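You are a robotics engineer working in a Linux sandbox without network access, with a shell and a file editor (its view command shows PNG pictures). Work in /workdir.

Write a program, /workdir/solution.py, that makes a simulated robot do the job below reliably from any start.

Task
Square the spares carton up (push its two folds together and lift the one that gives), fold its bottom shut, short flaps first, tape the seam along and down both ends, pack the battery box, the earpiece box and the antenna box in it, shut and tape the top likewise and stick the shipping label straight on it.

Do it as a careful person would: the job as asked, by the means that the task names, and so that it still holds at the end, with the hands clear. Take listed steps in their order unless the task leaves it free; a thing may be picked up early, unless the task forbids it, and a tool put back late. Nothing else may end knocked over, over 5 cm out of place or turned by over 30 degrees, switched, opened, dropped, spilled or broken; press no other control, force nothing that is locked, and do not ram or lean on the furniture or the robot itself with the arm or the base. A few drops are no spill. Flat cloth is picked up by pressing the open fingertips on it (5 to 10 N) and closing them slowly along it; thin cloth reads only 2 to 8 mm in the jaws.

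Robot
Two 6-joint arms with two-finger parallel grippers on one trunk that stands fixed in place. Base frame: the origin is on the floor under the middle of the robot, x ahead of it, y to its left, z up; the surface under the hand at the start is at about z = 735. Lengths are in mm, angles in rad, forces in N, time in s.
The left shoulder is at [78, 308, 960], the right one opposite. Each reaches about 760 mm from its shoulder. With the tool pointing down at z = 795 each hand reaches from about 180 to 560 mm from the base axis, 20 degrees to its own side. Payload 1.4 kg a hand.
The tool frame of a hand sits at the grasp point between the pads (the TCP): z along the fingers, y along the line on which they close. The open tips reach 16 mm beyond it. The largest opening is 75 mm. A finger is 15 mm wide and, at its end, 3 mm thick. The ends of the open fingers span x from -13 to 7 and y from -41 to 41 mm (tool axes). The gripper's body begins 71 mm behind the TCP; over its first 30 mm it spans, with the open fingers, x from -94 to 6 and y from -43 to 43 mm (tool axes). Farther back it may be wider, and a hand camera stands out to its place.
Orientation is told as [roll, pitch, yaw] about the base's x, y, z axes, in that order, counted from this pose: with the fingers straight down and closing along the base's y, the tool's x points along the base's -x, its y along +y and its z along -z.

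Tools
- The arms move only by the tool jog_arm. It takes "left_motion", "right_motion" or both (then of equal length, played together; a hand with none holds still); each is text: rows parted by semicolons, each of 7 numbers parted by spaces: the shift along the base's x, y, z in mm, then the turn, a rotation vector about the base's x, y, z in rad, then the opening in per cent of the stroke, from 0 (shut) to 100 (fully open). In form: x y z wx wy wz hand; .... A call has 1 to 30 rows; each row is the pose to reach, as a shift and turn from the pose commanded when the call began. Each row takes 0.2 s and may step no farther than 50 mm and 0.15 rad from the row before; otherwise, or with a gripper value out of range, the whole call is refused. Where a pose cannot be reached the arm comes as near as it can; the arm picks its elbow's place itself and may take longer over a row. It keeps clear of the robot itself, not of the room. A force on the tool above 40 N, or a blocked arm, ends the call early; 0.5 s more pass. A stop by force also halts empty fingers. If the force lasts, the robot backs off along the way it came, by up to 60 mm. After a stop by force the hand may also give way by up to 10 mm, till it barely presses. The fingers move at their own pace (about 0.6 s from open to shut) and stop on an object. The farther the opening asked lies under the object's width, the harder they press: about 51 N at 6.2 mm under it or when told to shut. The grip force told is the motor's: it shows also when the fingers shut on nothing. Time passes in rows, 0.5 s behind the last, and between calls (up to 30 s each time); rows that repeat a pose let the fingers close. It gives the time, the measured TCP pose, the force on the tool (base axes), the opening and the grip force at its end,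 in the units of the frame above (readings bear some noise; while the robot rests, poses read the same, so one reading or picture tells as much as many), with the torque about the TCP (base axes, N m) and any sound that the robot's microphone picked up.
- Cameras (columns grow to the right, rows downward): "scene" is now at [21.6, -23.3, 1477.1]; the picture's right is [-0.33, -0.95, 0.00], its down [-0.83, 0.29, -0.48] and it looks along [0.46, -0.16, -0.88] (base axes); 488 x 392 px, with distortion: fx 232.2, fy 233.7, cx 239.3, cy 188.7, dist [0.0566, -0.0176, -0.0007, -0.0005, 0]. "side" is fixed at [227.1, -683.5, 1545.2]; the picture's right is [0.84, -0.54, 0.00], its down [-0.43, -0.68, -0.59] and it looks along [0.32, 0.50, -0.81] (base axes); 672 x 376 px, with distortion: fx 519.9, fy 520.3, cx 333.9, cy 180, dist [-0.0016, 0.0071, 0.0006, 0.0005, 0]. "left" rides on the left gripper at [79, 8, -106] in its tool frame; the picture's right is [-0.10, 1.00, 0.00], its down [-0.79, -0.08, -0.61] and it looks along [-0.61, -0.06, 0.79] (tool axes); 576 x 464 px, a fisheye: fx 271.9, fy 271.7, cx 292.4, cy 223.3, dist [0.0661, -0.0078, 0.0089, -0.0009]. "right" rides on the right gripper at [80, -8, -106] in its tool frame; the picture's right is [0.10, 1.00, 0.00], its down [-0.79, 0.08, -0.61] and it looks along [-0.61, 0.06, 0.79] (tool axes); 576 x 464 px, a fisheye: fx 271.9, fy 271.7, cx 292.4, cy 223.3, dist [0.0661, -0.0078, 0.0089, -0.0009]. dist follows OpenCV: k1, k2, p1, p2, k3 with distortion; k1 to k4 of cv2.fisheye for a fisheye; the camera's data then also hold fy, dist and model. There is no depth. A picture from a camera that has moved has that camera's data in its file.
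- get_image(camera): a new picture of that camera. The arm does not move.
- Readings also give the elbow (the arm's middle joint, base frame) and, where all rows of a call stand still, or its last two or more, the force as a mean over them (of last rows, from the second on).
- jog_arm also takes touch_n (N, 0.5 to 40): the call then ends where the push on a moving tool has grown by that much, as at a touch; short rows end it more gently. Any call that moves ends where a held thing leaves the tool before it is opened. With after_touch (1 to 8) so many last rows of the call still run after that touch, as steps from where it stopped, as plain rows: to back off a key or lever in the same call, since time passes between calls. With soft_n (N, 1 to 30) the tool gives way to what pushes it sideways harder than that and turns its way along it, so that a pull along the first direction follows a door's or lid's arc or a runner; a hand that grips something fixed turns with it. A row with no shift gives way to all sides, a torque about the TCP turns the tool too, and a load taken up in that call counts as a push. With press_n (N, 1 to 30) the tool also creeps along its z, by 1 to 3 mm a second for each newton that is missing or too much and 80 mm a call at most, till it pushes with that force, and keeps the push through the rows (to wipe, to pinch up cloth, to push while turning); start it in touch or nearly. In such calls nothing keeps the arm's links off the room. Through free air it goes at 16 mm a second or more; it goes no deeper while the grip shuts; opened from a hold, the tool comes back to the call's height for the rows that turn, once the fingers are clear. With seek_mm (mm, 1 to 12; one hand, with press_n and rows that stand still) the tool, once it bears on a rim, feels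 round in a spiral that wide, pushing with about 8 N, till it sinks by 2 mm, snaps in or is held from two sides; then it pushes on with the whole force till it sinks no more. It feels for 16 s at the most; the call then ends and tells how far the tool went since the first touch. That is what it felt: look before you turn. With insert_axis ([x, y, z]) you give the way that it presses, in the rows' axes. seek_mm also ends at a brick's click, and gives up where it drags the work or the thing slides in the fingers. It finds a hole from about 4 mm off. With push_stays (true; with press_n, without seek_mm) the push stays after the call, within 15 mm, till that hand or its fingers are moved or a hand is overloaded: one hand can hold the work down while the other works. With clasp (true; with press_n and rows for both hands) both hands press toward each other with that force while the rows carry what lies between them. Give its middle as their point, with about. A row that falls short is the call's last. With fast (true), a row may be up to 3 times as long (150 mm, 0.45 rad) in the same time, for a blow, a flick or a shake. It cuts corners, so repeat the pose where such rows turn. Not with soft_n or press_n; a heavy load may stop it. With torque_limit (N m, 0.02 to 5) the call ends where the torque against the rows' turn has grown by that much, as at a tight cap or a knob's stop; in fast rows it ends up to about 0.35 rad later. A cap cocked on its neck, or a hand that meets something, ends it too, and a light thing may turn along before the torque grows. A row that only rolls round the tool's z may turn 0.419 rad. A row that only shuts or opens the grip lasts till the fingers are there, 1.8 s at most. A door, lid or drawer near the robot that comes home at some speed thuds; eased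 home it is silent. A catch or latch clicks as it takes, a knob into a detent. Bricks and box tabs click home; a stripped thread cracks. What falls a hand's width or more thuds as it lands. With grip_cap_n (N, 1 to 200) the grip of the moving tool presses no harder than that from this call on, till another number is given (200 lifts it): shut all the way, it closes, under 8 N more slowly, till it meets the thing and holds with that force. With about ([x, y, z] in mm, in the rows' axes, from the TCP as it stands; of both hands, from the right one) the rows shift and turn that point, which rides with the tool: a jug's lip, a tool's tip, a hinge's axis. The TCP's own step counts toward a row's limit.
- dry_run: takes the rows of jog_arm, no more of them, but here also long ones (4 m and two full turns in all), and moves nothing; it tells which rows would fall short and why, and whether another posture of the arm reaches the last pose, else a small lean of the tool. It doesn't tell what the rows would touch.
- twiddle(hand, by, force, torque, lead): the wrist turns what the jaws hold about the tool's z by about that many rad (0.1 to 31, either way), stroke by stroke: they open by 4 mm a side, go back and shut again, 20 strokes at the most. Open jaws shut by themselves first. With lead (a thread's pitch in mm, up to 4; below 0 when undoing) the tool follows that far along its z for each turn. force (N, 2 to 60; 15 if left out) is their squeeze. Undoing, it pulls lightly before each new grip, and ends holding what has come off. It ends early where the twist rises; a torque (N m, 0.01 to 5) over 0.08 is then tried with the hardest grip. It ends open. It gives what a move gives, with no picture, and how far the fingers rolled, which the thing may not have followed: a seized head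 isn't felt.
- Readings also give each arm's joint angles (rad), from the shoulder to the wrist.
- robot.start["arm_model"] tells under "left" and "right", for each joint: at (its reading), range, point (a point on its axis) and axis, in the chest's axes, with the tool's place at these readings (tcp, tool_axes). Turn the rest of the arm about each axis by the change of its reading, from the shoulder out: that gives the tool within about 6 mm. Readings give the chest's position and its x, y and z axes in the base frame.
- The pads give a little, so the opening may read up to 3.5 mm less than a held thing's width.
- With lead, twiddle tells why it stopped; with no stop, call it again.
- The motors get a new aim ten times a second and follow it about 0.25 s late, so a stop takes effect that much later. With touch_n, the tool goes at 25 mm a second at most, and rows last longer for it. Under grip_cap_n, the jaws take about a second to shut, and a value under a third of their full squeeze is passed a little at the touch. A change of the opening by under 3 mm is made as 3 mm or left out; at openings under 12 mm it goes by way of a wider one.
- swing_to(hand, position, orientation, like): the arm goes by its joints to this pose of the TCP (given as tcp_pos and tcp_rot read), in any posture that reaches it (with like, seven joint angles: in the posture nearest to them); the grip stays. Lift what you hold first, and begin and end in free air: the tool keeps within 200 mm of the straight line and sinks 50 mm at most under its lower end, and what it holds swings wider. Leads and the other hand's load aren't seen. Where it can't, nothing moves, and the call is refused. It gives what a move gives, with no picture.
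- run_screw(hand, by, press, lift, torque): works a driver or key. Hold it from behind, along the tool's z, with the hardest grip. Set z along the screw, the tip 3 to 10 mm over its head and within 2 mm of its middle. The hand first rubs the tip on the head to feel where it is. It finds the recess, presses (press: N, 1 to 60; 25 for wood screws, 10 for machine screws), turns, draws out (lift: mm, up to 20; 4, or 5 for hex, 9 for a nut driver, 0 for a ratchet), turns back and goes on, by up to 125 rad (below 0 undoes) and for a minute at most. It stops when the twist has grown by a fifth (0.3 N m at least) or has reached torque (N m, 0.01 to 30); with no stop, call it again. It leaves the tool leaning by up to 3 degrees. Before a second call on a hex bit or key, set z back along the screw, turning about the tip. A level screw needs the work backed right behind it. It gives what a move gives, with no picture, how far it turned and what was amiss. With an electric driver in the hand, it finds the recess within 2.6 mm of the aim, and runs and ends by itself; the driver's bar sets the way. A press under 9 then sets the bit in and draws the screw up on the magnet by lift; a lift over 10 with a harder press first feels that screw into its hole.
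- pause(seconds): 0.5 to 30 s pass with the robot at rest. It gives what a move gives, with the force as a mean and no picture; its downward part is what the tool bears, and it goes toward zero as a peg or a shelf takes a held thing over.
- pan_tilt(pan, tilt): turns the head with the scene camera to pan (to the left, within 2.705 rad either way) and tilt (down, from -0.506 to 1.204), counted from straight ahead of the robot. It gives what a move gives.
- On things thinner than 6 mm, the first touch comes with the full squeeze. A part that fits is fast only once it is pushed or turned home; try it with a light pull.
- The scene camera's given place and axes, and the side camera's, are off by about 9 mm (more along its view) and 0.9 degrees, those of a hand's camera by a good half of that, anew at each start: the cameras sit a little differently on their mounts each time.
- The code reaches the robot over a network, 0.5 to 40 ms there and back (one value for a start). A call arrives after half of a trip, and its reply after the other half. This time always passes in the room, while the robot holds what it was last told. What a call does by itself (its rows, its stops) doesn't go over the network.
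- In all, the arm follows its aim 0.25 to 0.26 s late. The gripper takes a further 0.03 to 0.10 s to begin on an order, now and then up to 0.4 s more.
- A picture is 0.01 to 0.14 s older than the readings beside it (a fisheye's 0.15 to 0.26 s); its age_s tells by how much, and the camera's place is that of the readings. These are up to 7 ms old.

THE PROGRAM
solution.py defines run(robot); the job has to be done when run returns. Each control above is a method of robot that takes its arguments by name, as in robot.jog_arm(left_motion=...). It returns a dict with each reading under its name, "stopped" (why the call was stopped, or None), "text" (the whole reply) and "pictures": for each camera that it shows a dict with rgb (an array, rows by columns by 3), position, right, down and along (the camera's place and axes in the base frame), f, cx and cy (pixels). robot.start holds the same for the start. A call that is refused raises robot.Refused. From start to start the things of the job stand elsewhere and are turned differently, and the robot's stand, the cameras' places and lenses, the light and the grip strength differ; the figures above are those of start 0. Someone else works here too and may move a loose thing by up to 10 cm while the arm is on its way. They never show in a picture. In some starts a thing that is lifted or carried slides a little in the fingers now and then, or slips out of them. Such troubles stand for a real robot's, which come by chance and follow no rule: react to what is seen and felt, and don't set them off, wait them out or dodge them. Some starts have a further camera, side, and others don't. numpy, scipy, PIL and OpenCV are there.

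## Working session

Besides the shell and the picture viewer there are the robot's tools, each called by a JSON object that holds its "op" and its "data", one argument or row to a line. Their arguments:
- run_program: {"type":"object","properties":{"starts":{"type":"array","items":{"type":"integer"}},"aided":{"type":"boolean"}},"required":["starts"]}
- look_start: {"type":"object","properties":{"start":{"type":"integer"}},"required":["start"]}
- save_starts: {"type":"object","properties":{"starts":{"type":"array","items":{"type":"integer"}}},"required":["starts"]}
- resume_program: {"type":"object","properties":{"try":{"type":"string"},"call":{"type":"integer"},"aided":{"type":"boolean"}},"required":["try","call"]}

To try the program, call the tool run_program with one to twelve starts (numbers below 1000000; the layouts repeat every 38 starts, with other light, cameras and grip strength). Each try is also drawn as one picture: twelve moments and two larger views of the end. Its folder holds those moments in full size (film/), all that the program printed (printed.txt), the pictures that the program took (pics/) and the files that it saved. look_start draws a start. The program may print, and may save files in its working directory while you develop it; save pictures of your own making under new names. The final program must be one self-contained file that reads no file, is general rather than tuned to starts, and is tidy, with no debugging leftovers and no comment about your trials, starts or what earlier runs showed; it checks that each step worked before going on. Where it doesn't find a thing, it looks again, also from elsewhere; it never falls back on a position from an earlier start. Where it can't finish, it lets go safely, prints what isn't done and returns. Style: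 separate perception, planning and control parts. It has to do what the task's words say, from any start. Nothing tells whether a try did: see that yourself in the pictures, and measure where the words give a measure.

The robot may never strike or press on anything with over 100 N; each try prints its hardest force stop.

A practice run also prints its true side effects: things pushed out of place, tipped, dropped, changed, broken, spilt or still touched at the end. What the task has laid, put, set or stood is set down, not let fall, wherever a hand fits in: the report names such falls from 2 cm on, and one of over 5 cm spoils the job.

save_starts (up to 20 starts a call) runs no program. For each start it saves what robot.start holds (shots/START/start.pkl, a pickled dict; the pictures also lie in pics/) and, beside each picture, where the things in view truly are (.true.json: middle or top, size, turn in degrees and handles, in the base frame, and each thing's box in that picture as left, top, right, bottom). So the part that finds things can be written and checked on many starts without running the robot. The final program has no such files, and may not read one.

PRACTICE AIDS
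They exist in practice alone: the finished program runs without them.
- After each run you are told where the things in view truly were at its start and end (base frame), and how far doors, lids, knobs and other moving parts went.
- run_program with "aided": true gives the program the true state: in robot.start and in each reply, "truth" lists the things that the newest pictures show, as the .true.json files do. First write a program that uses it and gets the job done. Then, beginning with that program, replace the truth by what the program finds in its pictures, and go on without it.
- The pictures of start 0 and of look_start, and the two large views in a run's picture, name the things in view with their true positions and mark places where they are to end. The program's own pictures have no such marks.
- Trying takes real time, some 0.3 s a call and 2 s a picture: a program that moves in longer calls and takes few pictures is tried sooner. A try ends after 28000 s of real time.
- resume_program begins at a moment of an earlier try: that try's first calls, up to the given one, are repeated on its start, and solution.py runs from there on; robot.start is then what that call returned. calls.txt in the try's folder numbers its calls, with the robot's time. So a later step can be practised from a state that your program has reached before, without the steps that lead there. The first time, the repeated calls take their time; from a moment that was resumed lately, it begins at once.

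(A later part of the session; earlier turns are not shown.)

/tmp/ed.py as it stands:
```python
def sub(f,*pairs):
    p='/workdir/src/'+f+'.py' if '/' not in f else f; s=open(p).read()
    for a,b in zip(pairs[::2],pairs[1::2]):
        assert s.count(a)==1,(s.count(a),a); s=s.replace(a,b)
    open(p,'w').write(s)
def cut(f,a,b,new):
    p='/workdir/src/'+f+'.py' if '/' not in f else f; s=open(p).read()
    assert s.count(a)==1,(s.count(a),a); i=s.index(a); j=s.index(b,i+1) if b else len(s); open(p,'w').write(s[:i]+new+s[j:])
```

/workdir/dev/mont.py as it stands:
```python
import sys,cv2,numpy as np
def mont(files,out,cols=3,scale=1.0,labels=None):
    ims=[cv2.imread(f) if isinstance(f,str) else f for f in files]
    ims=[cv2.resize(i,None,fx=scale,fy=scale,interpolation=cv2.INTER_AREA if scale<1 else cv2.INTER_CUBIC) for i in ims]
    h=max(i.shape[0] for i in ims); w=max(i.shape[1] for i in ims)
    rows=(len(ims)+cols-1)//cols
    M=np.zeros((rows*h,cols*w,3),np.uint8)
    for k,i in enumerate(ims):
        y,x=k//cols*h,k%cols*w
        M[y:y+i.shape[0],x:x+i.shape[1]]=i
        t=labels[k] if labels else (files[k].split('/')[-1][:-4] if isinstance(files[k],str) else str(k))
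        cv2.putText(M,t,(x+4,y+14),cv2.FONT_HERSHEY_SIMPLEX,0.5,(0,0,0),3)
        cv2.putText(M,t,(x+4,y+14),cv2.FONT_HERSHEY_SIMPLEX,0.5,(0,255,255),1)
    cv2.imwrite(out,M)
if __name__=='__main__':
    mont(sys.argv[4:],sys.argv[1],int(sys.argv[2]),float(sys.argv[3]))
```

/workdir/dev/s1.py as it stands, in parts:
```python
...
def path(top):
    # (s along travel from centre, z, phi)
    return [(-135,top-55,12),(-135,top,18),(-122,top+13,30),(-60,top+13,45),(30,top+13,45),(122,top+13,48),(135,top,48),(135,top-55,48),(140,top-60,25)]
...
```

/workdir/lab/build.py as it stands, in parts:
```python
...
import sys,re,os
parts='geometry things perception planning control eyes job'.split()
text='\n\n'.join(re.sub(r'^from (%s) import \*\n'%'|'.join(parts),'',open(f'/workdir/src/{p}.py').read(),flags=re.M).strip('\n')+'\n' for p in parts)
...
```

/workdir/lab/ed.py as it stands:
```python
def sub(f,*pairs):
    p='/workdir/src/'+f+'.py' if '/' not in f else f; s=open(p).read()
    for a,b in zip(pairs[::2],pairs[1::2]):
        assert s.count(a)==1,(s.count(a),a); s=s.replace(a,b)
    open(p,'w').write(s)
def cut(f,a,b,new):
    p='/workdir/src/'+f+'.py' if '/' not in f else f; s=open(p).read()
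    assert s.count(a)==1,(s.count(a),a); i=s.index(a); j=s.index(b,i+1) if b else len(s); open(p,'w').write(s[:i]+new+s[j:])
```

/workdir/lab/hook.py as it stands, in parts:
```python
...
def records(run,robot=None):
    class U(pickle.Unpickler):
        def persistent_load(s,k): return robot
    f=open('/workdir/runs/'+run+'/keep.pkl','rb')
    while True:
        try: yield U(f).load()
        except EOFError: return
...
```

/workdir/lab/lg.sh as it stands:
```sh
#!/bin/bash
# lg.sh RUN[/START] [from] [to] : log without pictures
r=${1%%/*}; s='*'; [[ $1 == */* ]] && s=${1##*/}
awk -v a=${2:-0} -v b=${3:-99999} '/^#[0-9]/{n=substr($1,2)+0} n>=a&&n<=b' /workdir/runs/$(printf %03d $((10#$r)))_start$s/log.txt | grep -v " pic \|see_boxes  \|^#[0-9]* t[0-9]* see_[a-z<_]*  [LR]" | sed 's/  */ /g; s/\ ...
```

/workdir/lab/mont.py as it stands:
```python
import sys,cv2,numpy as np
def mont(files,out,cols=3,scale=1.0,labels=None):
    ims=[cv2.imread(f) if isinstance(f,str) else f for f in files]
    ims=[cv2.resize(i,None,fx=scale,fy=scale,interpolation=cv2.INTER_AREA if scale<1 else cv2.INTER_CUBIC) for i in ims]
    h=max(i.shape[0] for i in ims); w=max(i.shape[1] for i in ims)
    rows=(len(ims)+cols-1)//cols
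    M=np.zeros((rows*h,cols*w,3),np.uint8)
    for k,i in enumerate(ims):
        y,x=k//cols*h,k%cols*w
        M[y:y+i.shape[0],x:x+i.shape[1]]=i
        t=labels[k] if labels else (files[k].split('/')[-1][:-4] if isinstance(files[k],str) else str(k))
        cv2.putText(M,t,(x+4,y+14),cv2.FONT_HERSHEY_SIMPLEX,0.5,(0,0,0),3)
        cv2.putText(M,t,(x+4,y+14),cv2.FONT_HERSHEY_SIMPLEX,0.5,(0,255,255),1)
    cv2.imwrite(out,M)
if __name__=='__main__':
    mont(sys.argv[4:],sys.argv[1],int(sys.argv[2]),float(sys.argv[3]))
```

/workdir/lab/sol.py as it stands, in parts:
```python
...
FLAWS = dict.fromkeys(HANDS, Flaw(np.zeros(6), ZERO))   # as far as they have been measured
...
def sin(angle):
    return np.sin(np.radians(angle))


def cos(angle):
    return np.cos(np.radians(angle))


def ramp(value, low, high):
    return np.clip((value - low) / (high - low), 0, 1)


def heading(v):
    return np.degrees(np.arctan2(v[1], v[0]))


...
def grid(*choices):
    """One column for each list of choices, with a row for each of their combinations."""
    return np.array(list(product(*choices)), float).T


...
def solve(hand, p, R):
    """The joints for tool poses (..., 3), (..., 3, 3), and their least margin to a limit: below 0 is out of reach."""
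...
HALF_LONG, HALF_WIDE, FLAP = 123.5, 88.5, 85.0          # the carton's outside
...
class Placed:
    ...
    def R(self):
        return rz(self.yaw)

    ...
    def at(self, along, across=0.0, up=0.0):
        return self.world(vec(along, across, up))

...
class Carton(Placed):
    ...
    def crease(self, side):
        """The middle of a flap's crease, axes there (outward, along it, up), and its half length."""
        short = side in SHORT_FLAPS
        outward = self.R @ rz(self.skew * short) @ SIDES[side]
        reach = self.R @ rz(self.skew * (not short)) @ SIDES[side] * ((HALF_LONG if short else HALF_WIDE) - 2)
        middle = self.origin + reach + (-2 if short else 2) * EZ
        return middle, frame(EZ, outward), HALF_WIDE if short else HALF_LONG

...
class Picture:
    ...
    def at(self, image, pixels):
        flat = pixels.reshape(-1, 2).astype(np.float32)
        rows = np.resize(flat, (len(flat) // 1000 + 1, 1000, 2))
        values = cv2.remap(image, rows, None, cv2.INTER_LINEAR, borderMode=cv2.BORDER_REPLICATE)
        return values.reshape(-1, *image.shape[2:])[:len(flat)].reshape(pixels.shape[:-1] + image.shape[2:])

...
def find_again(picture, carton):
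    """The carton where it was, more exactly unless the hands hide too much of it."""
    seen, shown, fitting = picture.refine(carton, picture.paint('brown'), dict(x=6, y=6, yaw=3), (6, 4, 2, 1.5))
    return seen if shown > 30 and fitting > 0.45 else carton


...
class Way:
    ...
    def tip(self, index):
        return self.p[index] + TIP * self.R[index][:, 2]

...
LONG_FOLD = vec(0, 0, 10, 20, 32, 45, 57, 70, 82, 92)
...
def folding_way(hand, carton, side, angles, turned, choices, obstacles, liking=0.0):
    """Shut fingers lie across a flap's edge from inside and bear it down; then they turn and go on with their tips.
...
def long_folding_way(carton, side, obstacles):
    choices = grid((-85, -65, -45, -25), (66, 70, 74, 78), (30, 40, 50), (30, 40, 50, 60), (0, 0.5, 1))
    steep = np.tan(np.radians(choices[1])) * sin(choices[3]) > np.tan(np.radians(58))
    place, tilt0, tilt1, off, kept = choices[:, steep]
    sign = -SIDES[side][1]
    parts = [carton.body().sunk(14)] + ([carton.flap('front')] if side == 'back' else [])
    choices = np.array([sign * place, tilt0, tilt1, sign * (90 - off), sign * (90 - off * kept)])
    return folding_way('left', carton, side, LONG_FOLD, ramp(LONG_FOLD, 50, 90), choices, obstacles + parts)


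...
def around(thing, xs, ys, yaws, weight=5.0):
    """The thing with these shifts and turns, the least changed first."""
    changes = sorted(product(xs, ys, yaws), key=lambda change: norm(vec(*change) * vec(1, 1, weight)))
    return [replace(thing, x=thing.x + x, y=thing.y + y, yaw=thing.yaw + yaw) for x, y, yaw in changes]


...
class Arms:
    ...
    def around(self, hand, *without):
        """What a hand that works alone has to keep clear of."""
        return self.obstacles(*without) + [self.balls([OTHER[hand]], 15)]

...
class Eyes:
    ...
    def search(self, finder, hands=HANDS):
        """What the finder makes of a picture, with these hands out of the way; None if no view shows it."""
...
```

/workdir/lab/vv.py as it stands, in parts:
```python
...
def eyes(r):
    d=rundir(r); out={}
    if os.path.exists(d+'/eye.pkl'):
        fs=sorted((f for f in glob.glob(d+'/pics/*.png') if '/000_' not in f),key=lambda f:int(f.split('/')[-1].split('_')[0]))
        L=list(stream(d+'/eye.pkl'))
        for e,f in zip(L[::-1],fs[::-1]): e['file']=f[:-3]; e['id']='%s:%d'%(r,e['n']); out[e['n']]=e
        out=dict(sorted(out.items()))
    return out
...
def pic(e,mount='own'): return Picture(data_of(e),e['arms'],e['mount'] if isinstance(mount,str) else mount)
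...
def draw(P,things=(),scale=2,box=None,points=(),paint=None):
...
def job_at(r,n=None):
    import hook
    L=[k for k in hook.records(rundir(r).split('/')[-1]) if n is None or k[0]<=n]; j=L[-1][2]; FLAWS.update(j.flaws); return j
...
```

{"op": "resume_program", "data": {
  "try": "133_start34",
  "call": 272,
  "aided": true
}}

```text
start 34: the program ran to its end; ended at 567 s after 11 calls; force stops 0; side effects: none; picture: runs/134_start34/film.png
truly, at the start (base frame, mm): spares carton middle [447.0, -221.0, 737.0], turned -91.0 degrees; battery box middle [378.0, 4.0, 749.0], turned 106.0 degrees; spares carton inside top [402.0, -220.0, 823.0], turned -91.0 degrees; earpiece box middle [489.0, 42.0, 751.0], turned 53.0 degrees; antenna box middle [380.0, 157.0, 748.0], turned 142.0 degrees; shipping label middle [611.0, 47.0, 810.0], turned -66.0 degrees; spares carton front bottom flap middle [353.0, -218.0, 737.0], turned to 0.0 degrees (shut 90.0, open 0.0); spares carton left bottom flap middle [358.0, -183.0, 744.0], turned to 0.0 degrees (shut 90.0, open 0.0); spares carton left wall middle [448.0, -186.0, 744.0], turned to 2.0 degrees (shut 90.0, open 0.0); spares carton back bottom flap middle [349.0, -388.0, 747.0], turned to 0.0 degrees (shut 90.0, open 0.0); spares carton back wall middle [443.0, -391.0, 747.0], turned to 178.0 degrees (shut 90.0, open 0.0); spares carton right bottom flap middle [352.0, -423.0, 740.0], turned to -0.0 degrees (shut 90.0, open 0.0); spares carton left top flap middle [538.0, -188.0, 744.0], turned to 0.0 degrees (shut 90.0, open 0.0); spares carton front top flap middle [541.0, -223.0, 737.0], turned to 0.0 degrees (shut 90.0, open 0.0); spares carton right wall middle [442.0, -426.0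, 740.0], turned to 2.0 degrees (shut 90.0, open 0.0); spares carton back top flap middle [536.0, -393.0, 747.0], turned to 0.0 degrees (shut 90.0, open 0.0)
truly, at the end (base frame, mm): spares carton middle [454.0, -192.0, 871.0], turned -57.0 degrees; battery box middle [346.0, 119.0, 749.0], turned 105.0 degrees; spares carton inside top [527.0, -145.0, 916.0], turned -57.0 degrees; earpiece box middle [535.0, 141.0, 751.0], turned 91.0 degrees; antenna box middle [422.0, 167.0, 748.0], turned 112.0 degrees; shipping label middle [611.0, 47.0, 810.0], turned -66.0 degrees; red tape gun middle [432.0, -639.0, 764.0], turned 32.0 degrees; spares carton front bottom flap middle [483.0, -174.0, 948.0], turned to 52.7 degrees (shut 90.0, open 0.0); spares carton right bottom flap middle [571.0, -212.0, 920.0], turned to 88.1 degrees (shut 90.0, open 0.0); spares carton right wall middle [594.0, -248.0, 871.0], turned to 89.1 degrees (shut 90.0, open 0.0); spares carton front top flap middle [454.0, -192.0, 778.0], turned to 0.0 degrees (shut 90.0, open 0.0)
truly, parts that move: spares carton front bottom flap turns from 90 (shut) to 0 (open) degrees: 0 at the start, -0.4 to 90.3 on the way, 52.7 at the end; spares carton left bottom flap turns from 90 (shut) to 0 (open) degrees: 0 at the start, -1.5 to 143.9 on the way, 88.1 at the end; spares carton left wall turns from 90 (shut) to 0 (open) degrees: 2 at the start, 2 to 132.7 on the way, 89.1 at the end; spares carton back bottom flap turns from 90 (shut) to 0 (open) degrees: 0 at the start, -11.3 to 90.3 on the way, 52.6 at the end; spares carton back wall turns from 90 (shut) to 0 (open) degrees: 178 at the start, 47.3 to 178 on the way, 90.9 at the end; spares carton right bottom flap turns from 90 (shut) to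 0 (open) degrees: -0 at the start, -0 to 142.1 on the way, 88.1 at the end; spares carton left top flap turns from 90 (shut) to 0 (open) degrees: 0 at the start, 0 to 0 on the way, -0 at the end; spares carton front top flap turns from 90 (shut) to 0 (open) degrees: 0 at the start, -2.8 to 3.1 on the way, 0 at the end
```

```bash
cd /workdir && export OMP_NUM_THREADS=1 PYTHONPATH=$PYTHONPATH:lab:tmp && W=170 lab/lg.sh 134/34 272 292; python3 - <<'E'
from vv import *
for r,n in (('133/34',260),('133/3029',228),('133/3029',474)):
    j=job_at(r,n); K=j.things['carton']
    for side in ('back','front'):
        w=long_folding_way(replace(K,front=0,back=52*(side=='front')),side,j.arms.around('left','carton')); m,R,_=K.crease(side)
        print(r,side,round(w.score,2))
        for i in range(len(w.p)):
            z=w.R[i][:,2]@R
            print('  ',LONG_FOLD[i],((w.tip(i)-m)@R).round(),'tilt',round(np.degrees(np.arccos(-z[2]))),'proj',round(np.degrees(np.arctan2(z[0],-z[2]))),'head',round(heading(z)),round(solve('left',w.p[i],w.R[i])[1],2)) if i in(1,4,5,6,7,8,9) and (side=='front' or i in (1,9)) else 0
E
```

```text
 SEE carton 528 -146 -56.5 B sk-4.1 LRFB 93 92 32 54 | true 529 -145 -57.0 B sk-1.1 LRFB ? 88 31 ?
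#274 t547 fold_long_flap L[431 -127 1040] F[3 -1 1] | 530 -146 -57.0 B sk-1.1 LRFB 88 88 31 53
#275 t548 fold_long_flap L[429 -114 964] F[4 -2 5] | 526 -148 -57.0 B sk-1.0 LRFB 89 88 61 53
#276 t549 fold_long_flap L[431 -111 961] F[-4 1 4] | 526 -148 -57.0 B sk-0.9 LRFB 89 88 65 53
#277 t550 fold_long_flap L[433 -110 956] F[1 -1 10] | 528 -146 -57.0 B sk-0.9 LRFB 89 88 69 53
#278 t552 fold_long_flap L[459 -108 946] F[1 0 13] | 528 -146 -57.0 B sk-0.9 LRFB 90 90 90 53
#279 t559 fold_long_flap pause 
#280 t561 fold_long_flap L[447 -120 1047] F[-4 4 -4] | 528 -146 -57.0 B sk-0.9 LRFB 88 88 53 53
== 4 fold the bottom shut @280 t561 cpu2 real19
 SEE carton 527 -146 -56.6 B sk-3.8 LRFB 93 92 53 54 | true 527 -145 -57.0 B sk-0.9 LRFB ? 88 53 ?
== END @282 t564 cpu3 real23
133/34 back 0.7
   0.0 [26. 61. 76.] tilt 70 proj 60 head -50 0.71
   92.0 [-62.  61.   6.] tilt 50 proj 0 head -90 0.76
133/34 front 0.7
   0.0 [ 26. -68.  75.] tilt 66 proj 60 head 40 0.74
   32.0 [-20. -68.  66.] tilt 66 proj 60 head 40 0.84
   45.0 [-36. -68.  55.] tilt 66 proj 60 head 40 0.83
   57.0 [-49. -68.  41.] tilt 63 proj 53 head 49 0.99
   70.0 [-56. -68.  29.] tilt 58 proj 34 head 65 1.07
   82.0 [-61. -68.  17.] tilt 53 proj 13 head 80 0.96
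   92.0 [-62. -68.   6.] tilt 50 proj 0 head 90 0.83
133/3029 back 0.7
   0.0 [27. 48. 78.] tilt 78 proj 67 head -60 0.86
   92.0 [-62.  48.   6.] tilt 50 proj 0 head -90 0.6
133/3029 front 0.7
   0.0 [ 28. -66.  81.] tilt 78 proj 74 head 40 0.88
   32.0 [-18. -66.  71.] tilt 78 proj 74 head 40 0.79
   45.0 [-34. -66.  60.] tilt 78 proj 74 head 40 0.75
   57.0 [-47. -66.  44.] tilt 73 proj 65 head 49 0.94
   70.0 [-56. -66.  29.] tilt 64 proj 41 head 65 1.19
   82.0 [-61. -66.  17.] tilt 56 proj 14 head 80 0.96
   92.0 [-62. -66.   6.] tilt 50 proj 0 head 90 0.73
133/3029 back 0.72
   0.0 [26. 61. 76.] tilt 70 proj 60 head -50 0.72
   92.0 [-62.  61.   6.] tilt 40 proj 0 head -90 0.61
133/3029 front 0.72
   0.0 [ 26. -73.  76.] tilt 66 proj 63 head 30 0.7
   32.0 [-19. -73.  67.] tilt 66 proj 63 head 30 0.69
   45.0 [-35. -73.  56.] tilt 66 proj 63 head 30 0.67
   57.0 [-49. -73.  41.] tilt 61 proj 54 head 40 0.86
   70.0 [-56. -73.  29.] tilt 53 proj 34 head 60 1.0
   82.0 [-61. -73.  17.] tilt 45 proj 12 head 78 0.83
   92.0 [-62. -73.   6.] tilt 40 proj 0 head 90 0.61
```

```bash
cd /workdir && export OMP_NUM_THREADS=1 PYTHONPATH=$PYTHONPATH:lab:tmp && python3 - <<'E'
from ed import *
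sub('planning','''    choices = grid((-85, -65, -45, -25), (66, 70, 74, 78), (30, 40, 50), (30, 40, 50, 60), (0, 0.5, 1))
    steep = np.tan(np.radians(choices[1])) * sin(choices[3]) > np.tan(np.radians(58))
    place, tilt0, tilt1, off, kept = choices[:, steep]
''','''    """Seen along the crease, steeper fingers would slide down the flap, and flatter ones would not draw it inward."""
    choices = grid((-85, -65, -45, -25), (66, 70, 74, 78), (30, 40, 50), (30, 40, 50, 60), (0, 0.5, 1))
    slants = heading((cos(choices[1]), sin(choices[1]) * sin(choices[3])))
    place, tilt0, tilt1, off, kept, slant = np.vstack([choices, slants])[:, slants > 58]
''')
sub('planning','''    return folding_way('left', carton, side, LONG_FOLD, ramp(LONG_FOLD, 50, 90), choices, obstacles + parts)
''','''    return folding_way('left', carton, side, LONG_FOLD, ramp(LONG_FOLD, 56, 92), choices, obstacles + parts,
                       -np.abs(slant - 66) / 25)
''')
E
python3 lab/build.py dev upto=4 "resume=('133_start34',260)"; python3 - <<'E'
from vv import *
import hook
for d in sorted(glob.glob('runs/133_*')):
    L=[k for k in hook.records(d.split('/')[-1])]
    o=[]
    for st in (4,8):
        X=[k for k in L if k[1]==st]
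        if not X: continue
        j=X[-1][2]; FLAWS.update(j.flaws); K=j.things['carton']
        for side in ('back','front'):
            w=long_folding_way(replace(K,front=0,back=52*(side=='front')),side,j.arms.around('left','carton')); m,R,_=K.crease(side)
            z=w.R[1][:,2]@R
            o.append('%.2f t%d p%d h%d'%(w.score,np.degrees(np.arccos(-z[2])),np.degrees(np.arctan2(z[0],-z[2])),heading(z)))
    print(d[9:],' | '.join(o))
E
```

```text
3089 lines; 0 long
unused globals: []
start28 0.70 t74 p65 h-50 | 0.70 t74 p65 h49 | 0.72 t74 p65 h-50 | 0.72 t74 p65 h50
start3015 0.70 t74 p65 h-50 | 0.70 t74 p65 h49 | 0.71 t74 p65 h-50 | 0.72 t74 p65 h49
start3024 0.70 t74 p65 h-50 | 0.70 t74 p65 h49 | 0.72 t74 p65 h-50 | 0.71 t74 p65 h49
start3025 0.70 t74 p65 h-49 | 0.70 t74 p65 h49 | 0.72 t74 p65 h-50 | 0.72 t74 p65 h50
start3026 0.70 t74 p65 h-49 | 0.70 t74 p65 h49 | 0.72 t74 p65 h-50 | 0.70 t74 p65 h49
start3027 0.70 t74 p65 h-49 | 0.70 t74 p65 h50 | 0.72 t74 p65 h-50 | 0.70 t74 p65 h49
start3028 0.69 t74 p65 h-49 | 0.70 t74 p65 h49 | 0.70 t74 p65 h-50 | 0.70 t74 p65 h50
start3029 0.70 t74 p65 h-49 | 0.70 t74 p65 h50 | 0.71 t74 p65 h-50 | 0.70 t74 p65 h49
start3031 0.70 t74 p65 h-50 | 0.70 t74 p65 h49 | 0.72 t74 p65 h-49 | 0.72 t74 p65 h50
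start3033 0.69 t74 p65 h-50 | 0.70 t74 p65 h49 | 0.71 t74 p65 h-49 | 0.72 t74 p65 h49
start34 0.70 t74 p65 h-50 | 0.68 t74 p65 h49
start5 0.70 t74 p65 h-50 | 0.70 t74 p65 h50 | 0.72 t74 p65 h-50 | 0.72 t74 p65 h50
```

{"op": "resume_program", "data": {
  "try": "133_start34",
  "call": 260,
  "aided": true
}}

```text
start 34: the program ran to its end; ended at 549 s after 13 calls; force stops 0; side effects: none; picture: runs/135_start34/film.png
truly, at the start (base frame, mm): spares carton middle [447.0, -221.0, 737.0], turned -91.0 degrees; battery box middle [378.0, 4.0, 749.0], turned 106.0 degrees; spares carton inside top [402.0, -220.0, 823.0], turned -91.0 degrees; earpiece box middle [489.0, 42.0, 751.0], turned 53.0 degrees; antenna box middle [380.0, 157.0, 748.0], turned 142.0 degrees; shipping label middle [611.0, 47.0, 810.0], turned -66.0 degrees; spares carton front bottom flap middle [353.0, -218.0, 737.0], turned to 0.0 degrees (shut 90.0, open 0.0); spares carton left bottom flap middle [358.0, -183.0, 744.0], turned to 0.0 degrees (shut 90.0, open 0.0); spares carton left wall middle [448.0, -186.0, 744.0], turned to 2.0 degrees (shut 90.0, open 0.0); spares carton back bottom flap middle [349.0, -388.0, 747.0], turned to 0.0 degrees (shut 90.0, open 0.0); spares carton back wall middle [443.0, -391.0, 747.0], turned to 178.0 degrees (shut 90.0, open 0.0); spares carton right bottom flap middle [352.0, -423.0, 740.0], turned to -0.0 degrees (shut 90.0, open 0.0); spares carton left top flap middle [538.0, -188.0, 744.0], turned to 0.0 degrees (shut 90.0, open 0.0); spares carton front top flap middle [541.0, -223.0, 737.0], turned to 0.0 degrees (shut 90.0, open 0.0); spares carton right wall middle [442.0, -426.0, 740.0], turned to 2.0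 degrees (shut 90.0, open 0.0); spares carton back top flap middle [536.0, -393.0, 747.0], turned to 0.0 degrees (shut 90.0, open 0.0)
truly, at the end (base frame, mm): spares carton middle [428.0, -248.0, 871.0], turned -42.0 degrees; battery box middle [346.0, 119.0, 749.0], turned 105.0 degrees; spares carton inside top [486.0, -183.0, 916.0], turned -42.0 degrees; earpiece box middle [535.0, 141.0, 751.0], turned 91.0 degrees; antenna box middle [422.0, 167.0, 748.0], turned 112.0 degrees; shipping label middle [611.0, 47.0, 810.0], turned -66.0 degrees; red tape gun middle [432.0, -639.0, 764.0], turned 32.0 degrees; spares carton front bottom flap middle [451.0, -222.0, 948.0], turned to 53.1 degrees (shut 90.0, open 0.0); spares carton front top flap middle [428.0, -248.0, 778.0], turned to -0.4 degrees (shut 90.0, open 0.0); spares carton right bottom flap middle [547.0, -236.0, 919.0], turned to 88.6 degrees (shut 90.0, open 0.0); spares carton right wall middle [578.0, -266.0, 871.0], turned to 88.4 degrees (shut 90.0, open 0.0); spares carton left bottom flap middle [428.0, -133.0, 919.0], turned to 88.6 degrees (shut 90.0, open 0.0); spares carton right top flap middle [578.0, -266.0, 782.0], turned to 0.0 degrees (shut 90.0, open 0.0)
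truly, parts that move: spares carton front bottom flap turns from 90 (shut) to 0 (open) degrees: 0 at the start, -0.4 to 90.3 on the way, 53.1 at the end; spares carton left bottom flap turns from 90 (shut) to 0 (open) degrees: 0 at the start, -1.5 to 143.9 on the way, 88.6 at the end; spares carton left wall turns from 90 (shut) to 0 (open) degrees: 2 at the start, 2 to 132.7 on the way, 88.4 at the end; spares carton back bottom flap turns from 90 (shut) to 0 (open) degrees: 0 at the start, -11.3 to 90.3 on the way, 52.7 at the end; spares carton back wall turns from 90 (shut) to 0 (open) degrees: 178 at the start, 47.3 to 178 on the way, 91.6 at the end; spares carton right bottom flap turns from 90 (shut) to 0 (open) degrees: -0 at the start, -0 to 142.1 on the way, 88.6 at the end; spares carton left top flap turns from 90 (shut) to 0 (open) degrees: 0 at the start, 0 to 0 on the way, -0 at the end; spares carton front top flap turns from 90 (shut) to 0 (open) degrees: 0 at the start, -2.5 to 3.1 on the way, -0.4 at the end
```

```bash
cd /workdir && export OMP_NUM_THREADS=1 PYTHONPATH=$PYTHONPATH:lab:tmp && W=170 lab/lg.sh 135/34 260 275; grep -n "== 5\|== 6\|TAPED\|!!" runs/133_start3033/log.txt | cut -c1-140 | head -50
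```

```text
 SEE carton 484 -186 -41.1 B sk-4.6 LRFB 93 92 1 54 | true 482 -185 -42.0 B sk-2.1 LRFB 88 89 0 ?
#263 t526 fold_long_flap L[345 -220 1050] F[-3 5 -1] | 484 -186 -42.0 B sk-2.1 LRFB 88 89 0 53
#264 t527 fold_long_flap L[338 -221 1022] F[-3 1 11] | 482 -188 -42.0 B sk-2.1 LRFB 88 89 -0 53
#265 t528 fold_long_flap L[373 -185 1013] F[-1 -1 11] | 490 -182 -42.0 B sk-1.7 LRFB 88 89 25 53
#266 t529 fold_long_flap L[386 -171 996] F[0 1 10] | 486 -187 -42.0 B sk-1.5 LRFB 88 89 46 53
#267 t530 fold_long_flap L[383 -155 948] F[-2 1 10] | 488 -184 -42.0 B sk-1.6 LRFB 90 90 90 53
#268 t534 fold_long_flap L[398 -161 947] F[-3 4 12] 
#269 t540 fold_long_flap pause 
#270 t543 fold_long_flap L[389 -174 1051] F[2 -2 1] | 488 -184 -42.0 B sk-1.6 LRFB 89 89 53 53
== 4 fold the bottom shut @270 t543 cpu2 real24
 SEE carton 487 -185 -41.4 B sk-4.5 LRFB 93 92 54 54 | true 486 -184 -42.0 B sk-1.6 LRFB 89 89 53 ?
== END @272 t546 cpu2 real28
292:== 5 tape the bottom @212 t452 cpu50 real494
376:== 5 tape the bottom @266 t540 cpu55 real630
381:   TAPED (-115.5, 0, 4) 1.0
382:   TAPED (-123.5, 0, -6) 1.0
385:   TAPED (123.5, 0, -6) 0.125
422:!! Trouble: the tape tore.
439:== 5 tape the bottom @311 t620 cpu59 real731
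443:   TAPED (-115.5, 0, 4) 1.0
444:   TAPED (-123.5, 0, -6) 1.0
447:   TAPED (123.5, 0, -6) 0.725
529:== 5 tape the bottom @369 t714 cpu64 real865
534:   TAPED (-115.5, 0, 4) 1.0
535:   TAPED (-123.5, 0, -6) 1.0
538:   TAPED (123.5, 0, -6) 0.675
621:== 5 tape the bottom @428 t816 cpu68 real1005
626:   TAPED (-115.5, 0, 4) 1.0
627:   TAPED (-123.5, 0, -6) 1.0
630:   TAPED (123.5, 0, -6) 0.725
713:== 5 tape the bottom @488 t919 cpu73 real1145
718:   TAPED (-115.5, 0, 4) 1.0
719:   TAPED (-123.5, 0, -6) 1.0
722:   TAPED (123.5, 0, -6) 1.0
723:== 6 turn the carton over @493 t928 cpu73 real1153
728:   TAPED (-100, 0, 4) 1.0
740:== 6 turn the carton over @506 t946 cpu74 real1167
746:   TAPED (-100, 0, 4) 1.0
772:== 6 turn the carton over @535 t986 cpu75 real1211
778:   TAPED (-100, 0, 4) 0.025
1066:   TAPED (-115.5, 0, 4) 1.0
1067:   TAPED (-123.5, 0, -6) 1.0
1070:   TAPED (123.5, 0, -6) 1.0
```

```bash
cd /workdir && export OMP_NUM_THREADS=1 PYTHONPATH=$PYTHONPATH:lab:tmp && sed -n '292,345p;386,422p' runs/133_start3033/log.txt | grep -v " pic \|SEE" | grep "aim\|ROLLER" | cut -c1-170; python3 - <<'E'
from vv import *
E=eyes('133/3033'); L=[e for e in E.values() if e['cam']=='right' and 'is_taped' in e['who']]
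ims=[]
for e in L:
    P=pic(e); K=e['things']['carton']; K=find_again(P,K)
    ims.append(draw(P,[],1.6,(K.at(HALF_LONG,0,-22),110),[K.at(HALF_LONG,0,-6),K.at(HALF_LONG,0,-38)]))
mont(ims,'tmp/v.png',3,1,[str(e['n']) for e in L])
E
```

```text
   ROLLER read [104.5   4.6  49.1] seen [100.7  -7.4  44.5] true [92.2 -8.9 45.3] [13.6  0.1  3.4]
      aim [161.5 -54.   14. ] read [163.  -3. -52.] F [ 0.  0. -0.] true [166.   6. -63.] [13.  4.  2.]  
      aim [152.5 -54.   14. ] read [153.  -3. -56.] F [-0. -0.  0.] true [153.   6. -67.] [13.  4.  2.]  
      aim [136.5 -52.   14.   -6.5] read [125.  -1. -53.] F [-5.  1. -1.] true [139.  11. -63.] [11.  4.  1.]  
      aim [136.5 -30.   15.   -6.5] read [124.  -0. -34.] F [-6. -0.  0.] true [139.  11. -44.] [13.  3.  4.]  
      aim [136.5 -12.   15.   -6.5] read [122.  -2. -15.] F [-6.  0.  0.] true [137.  10. -25.] [12.  3.  3.]  rip
      aim [136.5  -8.   15.   -6.5] read [121.  -1.  -9.] F [-5.  0.  0.] true [134.  10. -19.] [12.  3.  2.]  
      aim [111.  17.  26.   0.   3.] read [111.  -2.  27.] F [ 1.  1. -4.] true [108.   6.  19.] [26.  4.  3.]  
      aim [107.  17.  26.   0.   7.] read [106.  -6.  15.] F [-0. -1. -6.] true [102.   3.  18.] [25.  3.  3.]  snap, rip
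      aim [90.  17.  29.5 -0.5  7.5] read [86. -6. 14.] F [-0.  0. -7.] true [86. -0. 18.] [28.  2.  3.]  rip
      aim [50.  17.  35.  -0.5  7.5] read [48. -4. 13.] F [-1. -0. -7.] true [46.  1. 17.] [34.  2.  3.]  rip
      aim [10.  17.  36.9 -0.5  7.5] read [ 9. -2. 13.] F [-1. -1. -6.] true [ 8.  4. 18.] [36.  2.  2.]  rip
      aim [-35.   17.   39.   -0.5   7.5] read [-36.  -5.  13.] F [-1. -0. -6.] true [-38.   1.  18.] [39.  1.  3.]  rip
   ROLLER read [107.    6.5  55.1] seen [103.2  -5.5  50.5] true [94.8 -6.4 51.4] [13.1  0.3  2.4]
      aim [161.5 -54.   14. ] read [167.  -7. -48.] F [ 0.  1. -1.] true [165.   1. -50.] [13.  4.  3.]  
      aim [152.5 -54.   14. ] read [152.  -9. -58.] F [-0. -0.  0.] true [152.  -0. -61.] [13.  4.  2.]  
      aim [136.5 -52.   14.   -6.5] read [123.  -6. -53.] F [-5.  0. -1.] true [140.   5. -54.] [12.  4.  3.]  
      aim [136.5 -30.   15.   -6.5] read [123.  -8. -36.] F [-6. -0.  0.] true [138.   4. -38.] [13.  3.  3.]  
      aim [136.5 -12.   15.   -6.5] read [121.  -9. -15.] F [-6.  1.  0.] true [134.   3. -16.] [12.  3.  3.]  rip
      aim [136.5  -8.   15.   -6.5] read [121.  -7.  -9.] F [-6.  0.  0.] true [134.   5. -11.] [12.  3.  1.]  
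      aim [111.  17.  26.   0.   3.] read [105.  -4.  19.] F [ 0.  1. -3.] true [100.   3.  18.] [24.  3.  3.]  snap, rip
```

View /workdir/tmp/v.png

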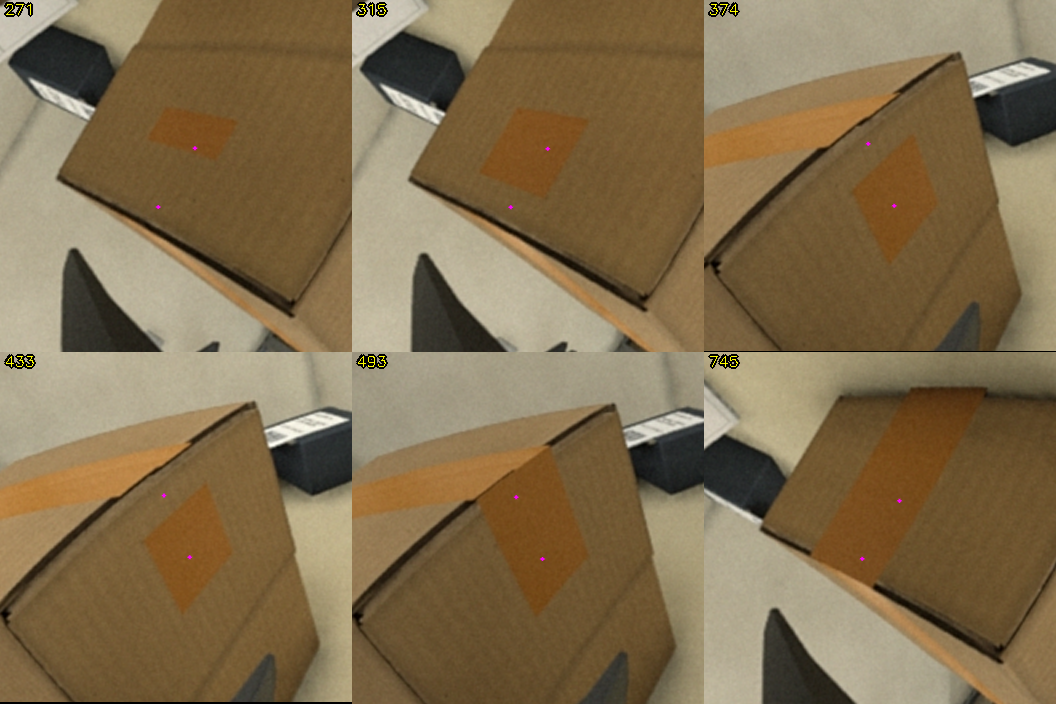

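```bash
cd /workdir && for d in runs/1[0-3]*_start*; do [ -f $d/log.txt ] && awk -v d=$d '/ROLLER/{n++} /aim \[ *(1[0-9][0-9]|9[0-9])\./ && /snap/ {print d, n, $0}' $d/log.txt; done | cut -c1-190; grep -c ROLLER runs/1[0-3]*_start*/log.txt | awk -F: '{s+=$2} END{print s}'; cat lab/tapes.py | head -30
```

```text
runs/102_start23 2       aim [136.5 -18.   15.   -6.5] read [126.  -3. -23.] F [-6. -1.  2.] true [135.   0. -29.] [13.  1. -0.]  snap, rip
runs/103_start31 1       aim [113.5  17.   26.    0.    7. ] read [107.  -8.  15.] F [ 1.  2. -8.] true [106.  -4.  18.] [24.  2.  2.]  snap, rip
runs/103_start31 2       aim [115.5  17.   26.    0.    3. ] read [109.  -8.  16.] F [ 0.  0. -3.] true [106.  -6.  18.] [24.  1.  2.]  snap, rip
runs/103_start31 4       aim [115.5  17.   26.    0.    3. ] read [108.  -5.  16.] F [ 0. -0. -2.] true [102.  -2.  17.] [24.  1.  1.]  snap, rip
runs/103_start31 5       aim [115.5  17.   26.    0.    3. ] read [108.  -7.  18.] F [ 1.  1. -3.] true [106.  -1.  18.] [24.  2.  2.]  snap, rip
runs/103_start31 6       aim [113.5  17.   26.    0.    7. ] read [109.  -7.  15.] F [ 0.  1. -7.] true [105.  -0.  18.] [24.  2.  2.]  snap, rip
runs/103_start31 7       aim [115.5  17.   26.    0.    3. ] read [110.  -4.  15.] F [-0. -0. -2.] true [106.  -1.  18.] [24.  1.  2.]  snap, rip
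runs/103_start31 8       aim [113.5  17.   26.    0.    7. ] read [107.  -9.  15.] F [ 1.  2. -9.] true [102.  -4.  18.] [23.  1.  1.]  snap, rip
runs/103_start31 9       aim [115.5  17.   26.    0.    3. ] read [108.  -6.  14.] F [ 0. -0. -2.] true [104.  -2.  18.] [24.  1.  2.]  snap, rip
runs/103_start31 10       aim [113.5  17.   26.    0.    7. ] read [108.  -7.  15.] F [ 1.  1. -8.] true [107.  -2.  18.] [24.  1.  3.]  snap, rip
runs/104_start24 2       aim [136.5 -36.   15.   -6.5] read [127.  -1. -40.] F [-6. -1.  1.] true [136.   3. -40.] [14.  2. -0.]  snap, rip
runs/104_start31 1       aim [119.5  17.   26.    0.    3. ] read [112. -10.  16.] F [ 0.  0. -3.] true [110.  -6.  17.] [24.  0.  3.]  snap, rip
runs/104_start31 2       aim [119.5  17.   26.    0.    3. ] read [116.  -4.  16.] F [-0. -0. -2.] true [112.   2.  18.] [24.  3.  2.]  snap, rip
runs/104_start31 3       aim [119.5  17.   26.    0.    3. ] read [116.  -7.  16.] F [ 0.  0. -3.] true [113.  -2.  18.] [24.  2.  2.]  snap, rip
runs/104_start31 5       aim [136.5 -46.   14.   -6.5] read [132.  -0. -48.] F [-6. -0. -0.] true [138.   1. -47.] [14.  2.  1.]  rip, snap, rip
runs/109_start23 2       aim [136.5 -40.   14.   -6.5] read [127.  -2. -41.] F [-6.  0. -1.] true [137.   0. -44.] [13.  2. -1.]  rip, snap, rip
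runs/110_start9 1       aim [98. 17. 26.  0.  3.] read [93.  2. 18.] F [ 0.  0. -2.] true [81.  5. 17.] [24. -0.  1.]  snap, rip
runs/110_start9 2       aim [98. 17. 26.  0.  3.] read [93.  1. 16.] F [-0. -1. -2.] true [81.  1. 17.] [24.  0.  3.]  snap, rip
runs/116_start157 2       aim [136.5 -40.   14.   -6.5] read [125.  -1. -47.] F [-6. -1.  1.] true [138.   3. -46.] [13.  3. -0.]  rip, snap, rip
runs/133_start3025 2       aim [136.5 -40.   14.   -6.5] read [124.  -1. -45.] F [-6. -0.  1.] true [138.   0. -47.] [12.  1.  2.]  rip, snap, rip, snap, rip
runs/133_start3025 2       aim [136.5 -30.   15.   -6.5] read [124.  -3. -35.] F [-6. -0.  1.] true [139.  -1. -38.] [13.  1.  1.]  snap, rip
runs/133_start3033 1       aim [107.  17.  26.   0.   7.] read [106.  -6.  15.] F [-0. -1. -6.] true [102.   3.  18.] [25.  3.  3.]  snap, rip
runs/133_start3033 2       aim [111.  17.  26.   0.   3.] read [105.  -4.  19.] F [ 0.  1. -3.] true [100.   3.  18.] [24.  3.  3.]  snap, rip
runs/133_start3033 4       aim [107.  17.  26.   0.   7.] read [105.  -5.  15.] F [-0. -0. -7.] true [103.   3.  18.] [25.  3.  2.]  snap, rip
193
"""tapes.py RUN..: one line per taping: carton slide in climb / descend, true roller places"""
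from vv import *
for run in sys.argv[1:]:
  for d in sorted(glob.glob('/workdir/runs/%03d_start*'%int(run))):
    K=None; o=None; prev=None
    for l in open(d+'/log.txt'):
        m=re.search(r'\| (-?\d+) (-?\d+) (-?[\d.]+) [BU] ',l)
        if m and l[0]=='#': K=np.array([float(x) for x in m.groups()]); rim=m[0][-2]
        if l[0]=='#': n=l.split()[0]; ph=re.search(r'move<(\w+)',l); ph=ph and ph[1]
        if 'ROLLER' in l: o=dict(n=n,K0=K,rim=rim,up=[],top=[],dn=[],K1=K,snap='')
        m=re.search(r'aim \[(.*?)\] read \[(.*?)\] F \[(.*?)\] true \[(.*?)\]',l)
        if m and o:
            a,r,F,t=(np.array(x.split(),float) for x in m.groups())
            if len(a)>3 and a[3]<-3: o['up'].append('%d/%d'%(t[1],t[2]))
            if len(a)>4 and a[4]>6: o['top'].append(t[1]); o['K1']=K
            if len(a)>3 and a[3]>3: o['dn'].append('%d/%d'%(t[1],t[2]))
            if 'snap' in l: o['snap']+=' snap%d'%a[2]
        if o and (l.startswith('==') or l.startswith('!!')):
            f=lambda a,b:'%dmm %d°'%(norm((a-b)[:2]),(a-b)[2])
            print(d[14:].replace('_start','/'),o['n'],o['rim'],'climb',f(o['K1'],o['K0']),*o['up'][:5],'| top %d..%d'%(min(o['top'],default=0),max(o['top'],default=0)),'| down',f(K,o['K1']),*o['dn'][:4],o['snap'],l[:30].strip() if l[0]=='!' else ''); o=None
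```

```bash
cd /workdir && export OMP_NUM_THREADS=1 PYTHONPATH=$PYTHONPATH:lab:tmp && cat > lab/lands.py <<'E'
"""lands.py RUN..: the roller's last place on the wall and its landing"""
from vv import *
rows=[]
for run in sys.argv[1:]:
  for d in sorted(glob.glob('/workdir/runs/%03d_start*'%int(run))):
    L=[]; rim='?'
    def flush():
        W=[x for x in L if len(x[0])>3 and x[0][3]<-3]; T=[x for x in L if len(x[0])>4 and x[0][0]>88]
        if W and T:
            rows.append((rim,W[-1][3][2],'%s %s wall read %d/%d true %d/%d | '%(d[14:].replace('_start','/'),rim,W[-1][1][0],W[-1][1][2],W[-1][3][0],W[-1][3][2])+' '.join('a%d r%d/%d t%d/%d%s;'%(x[0][0],x[1][0],x[1][2],x[3][0],x[3][2],x[4]) for x in T[:3])))
    if not os.path.exists(d+'/log.txt'): continue
    for l in open(d+'/log.txt'):
        m=re.search(r'\| (-?\d+) (-?\d+) (-?[\d.]+) [BU] ',l)
        if 'ROLLER' in l or l.startswith('=='): flush(); L=[]
        if m and l[0]=='#': rim=m[0][-2]
        m=re.search(r'aim \[(.*?)\] read \[(.*?)\] F \[(.*?)\] true \[(.*?)\]',l)
        if m: L.append([np.array(x.split(),float) for x in m.groups()]+[' SNAP' if 'snap' in l else ' rip' if 'rip' in l else ''])
    flush()
for r in sorted(rows): print(r[2])
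E
python3 lab/lands.py 116 133
```

```text
133/3033 B wall read 121/-9 true 134/-19 | a111 r111/27 t108/19; a107 r106/15 t102/18 SNAP; a90 r86/14 t86/18 rip;
133/3025 B wall read 122/-10 true 137/-18 | a111 r108/23 t111/17 rip; a107 r104/14 t109/17; a107 r103/14 t110/17;
116/1038 B wall read 128/-8 true 137/-13 | a111 r104/22 t108/17 rip; a107 r102/15 t107/17; a90 r86/15 t92/17 rip;
116/153 B wall read 121/-8 true 134/-12 | a111 r108/22 t109/19; a107 r106/15 t106/17 rip; a90 r88/15 t90/18 rip;
133/3033 B wall read 121/-9 true 134/-11 | a111 r105/19 t100/18 SNAP;
133/5 B wall read 131/-10 true 137/-11 | a111 r108/19 t107/18 rip; a107 r107/15 t106/18; a90 r88/14 t90/18 rip;
116/158 B wall read 118/-10 true 134/-10 | a111 r106/18 t109/17; a107 r104/15 t108/17 rip; a90 r85/15 t90/17 rip;
116/149 B wall read 125/-8 true 135/-9 | a111 r105/18 t101/17 rip; a107 r103/15 t100/17 rip; a90 r88/14 t85/17;
116/156 B wall read 123/-8 true 135/-9 | a111 r104/18 t103/17 rip; a107 r104/15 t104/17; a90 r87/15 t86/17;
133/28 B wall read 130/-10 true 136/-9 | a111 r103/15 t101/17 rip; a107 r101/15 t100/17; a107 r101/14 t101/17;
133/3024 B wall read 140/-8 true 136/-9 | a111 r106/18 t95/18 rip; a107 r105/16 t93/17; a90 r90/15 t81/17;
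116/154 B wall read 124/-11 true 136/-8 | a111 r106/16 t106/17 rip; a107 r103/15 t104/17; a90 r87/14 t88/18 rip;
133/3033 B wall read 120/-6 true 135/-8 | a111 r107/19 t102/18; a107 r105/15 t103/18 SNAP; a90 r88/14 t87/18 rip;
133/3033 B wall read 121/-8 true 136/-8 | a111 r102/17 t97/18; a107 r101/15 t97/18 rip; a90 r90/15 t87/18;
133/3026 B wall read 124/-8 true 137/-7 | a111 r105/17 t103/17 rip; a107 r104/15 t105/17 rip; a90 r86/14 t88/17 rip;
133/3033 B wall read 120/-6 true 135/-7 | a111 r111/21 t110/21; a107 r106/13 t105/18 rip; a90 r86/13 t85/18 rip;
116/152 B wall read 138/-6 true 136/-6 | a111 r107/17 t100/18 rip; a107 r107/15 t99/17; a90 r89/15 t82/17 rip;
133/3031 B wall read 125/-7 true 135/-6 | a111 r106/16 t101/17 rip; a107 r103/15 t100/17 rip; a90 r86/15 t84/17 rip;
116/155 B wall read 116/-8 true 135/-5 | a111 r101/15 t99/17 rip; a107 r101/15 t101/17; a90 r83/14 t83/17 rip;
116/157 B wall read 117/-8 true 134/-4 | a111 r103/14 t108/18 rip; a107 r102/14 t107/17 rip; a90 r87/13 t93/18 rip;
133/3028 B wall read 136/-8 true 136/-4 | a111 r106/15 t98/18 rip; a107 r103/15 t97/18; a90 r88/15 t83/17;
116/160 B wall read 134/-8 true 136/-3 | a111 r104/12 t98/17 rip; a107 r106/15 t103/17; a90 r90/15 t85/17 rip;
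133/3015 B wall read 124/-7 true 135/-3 | a111 r104/14 t100/17 rip; a107 r104/15 t99/17 rip; a90 r87/15 t82/17 rip;
133/3027 B wall read 125/-6 true 135/-3 | a111 r106/15 t100/17 rip; a107 r104/15 t99/17 rip; a90 r86/15 t80/17 rip;
116/146 B wall read 124/-7 true 135/-2 | a111 r103/13 t96/17 rip; a107 r101/14 t98/17 rip; a90 r86/14 t85/18;
133/3029 B wall read 125/-7 true 135/-1 | a111 r101/12 t93/18 rip; a107 r100/14 t95/18 rip; a90 r85/14 t81/18;
116/150 B wall read 124/-8 true 134/1 | a111 r101/9 t95/18 rip; a107 r102/15 t97/17; a90 r86/15 t80/17 rip;
133/3015 U wall read 134/-10 true 136/-12 | a111 r109/21 t105/17 rip; a107 r107/15 t104/17; a90 r87/15 t86/17 rip;
133/3033 U wall read 133/-10 true 136/-12 | a111 r107/19 t103/18 rip; a107 r107/16 t103/17; a90 r86/15 t84/17 rip;
116/146 U wall read 132/-11 true 137/-11 | a111 r103/17 t99/17; a107 r101/15 t99/17 rip; a90 r81/15 t80/17 rip;
133/3025 U wall read 124/-10 true 138/-11 | a111 r106/18 t110/17 rip; a107 r103/14 t111/17; a90 r85/14 t92/17 rip;
116/149 U wall read 134/-11 true 137/-10 | a111 r104/17 t98/18; a107 r102/15 t99/17 rip; a90 r84/14 t80/17 rip;
116/156 U wall read 131/-10 true 138/-10 | a111 r106/18 t104/17 rip; a107 r104/15 t104/17; a90 r84/15 t85/17 rip;
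116/157 U wall read 126/-10 true 137/-10 | a111 r102/16 t106/17; a107 r102/15 t105/17 rip; a90 r84/14 t91/17 rip;
133/28 U wall read 132/-9 true 137/-10 | a111 r106/17 t103/17 rip; a107 r103/15 t101/17 rip; a90 r86/14 t84/17;
116/153 U wall read 130/-10 true 138/-9 | a111 r103/17 t103/18 rip; a107 r102/15 t103/18; a90 r86/14 t87/17;
116/155 U wall read 132/-9 true 135/-9 | a111 r107/17 t105/17 rip; a107 r106/15 t104/17; a90 r86/15 t86/17 rip;
133/5 U wall read 126/-9 true 137/-9 | a111 r106/18 t108/17 rip; a107 r104/15 t109/17; a90 r86/15 t92/18 rip;
116/150 U wall read 132/-11 true 137/-8 | a111 r104/16 t100/18 rip; a107 r103/15 t99/17; a90 r83/15 t82/17 rip;
116/160 U wall read 135/-10 true 138/-8 | a111 r107/16 t101/17 rip; a107 r106/15 t100/17; a90 r87/15 t83/17 rip;
133/3024 U wall read 139/-9 true 136/-8 | a111 r108/16 t94/17 rip; a107 r106/16 t98/17; a90 r89/16 t82/17;
133/3026 U wall read 131/-8 true 137/-8 | a111 r108/17 t108/17 rip; a107 r106/15 t107/17; a90 r87/15 t89/17 rip;
133/3028 U wall read 135/-9 true 136/-8 | a111 r110/18 t105/18 rip; a107 r108/15 t104/17; a90 r91/16 t89/18 rip;
133/3029 U wall read 134/-7 true 137/-8 | a111 r108/18 t103/17 rip; a107 r107/15 t103/17; a90 r88/15 t86/17 rip;
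133/3031 U wall read 132/-8 true 135/-8 | a111 r110/18 t106/17 rip; a107 r107/15 t107/17; a90 r89/15 t88/17 rip;
116/1038 U wall read 129/-9 true 136/-7 | a111 r103/16 t104/17 rip; a107 r101/16 t104/17; a107 r101/15 t106/17;
116/158 U wall read 128/-8 true 137/-7 | a111 r109/17 t112/17 rip; a107 r106/15 t110/17; a90 r88/15 t92/18 rip;
116/152 U wall read 136/-8 true 135/-6 | a111 r111/17 t105/18 rip; a107 r109/15 t105/17; a90 r89/15 t85/18 rip;
116/154 U wall read 132/-9 true 138/-6 | a111 r108/16 t106/17 rip; a107 r106/15 t106/17; a90 r87/15 t88/18 rip;
133/3027 U wall read 136/-9 true 137/-6 | a111 r106/16 t100/17 rip; a107 r103/16 t97/17; a90 r89/15 t83/17 rip;
```

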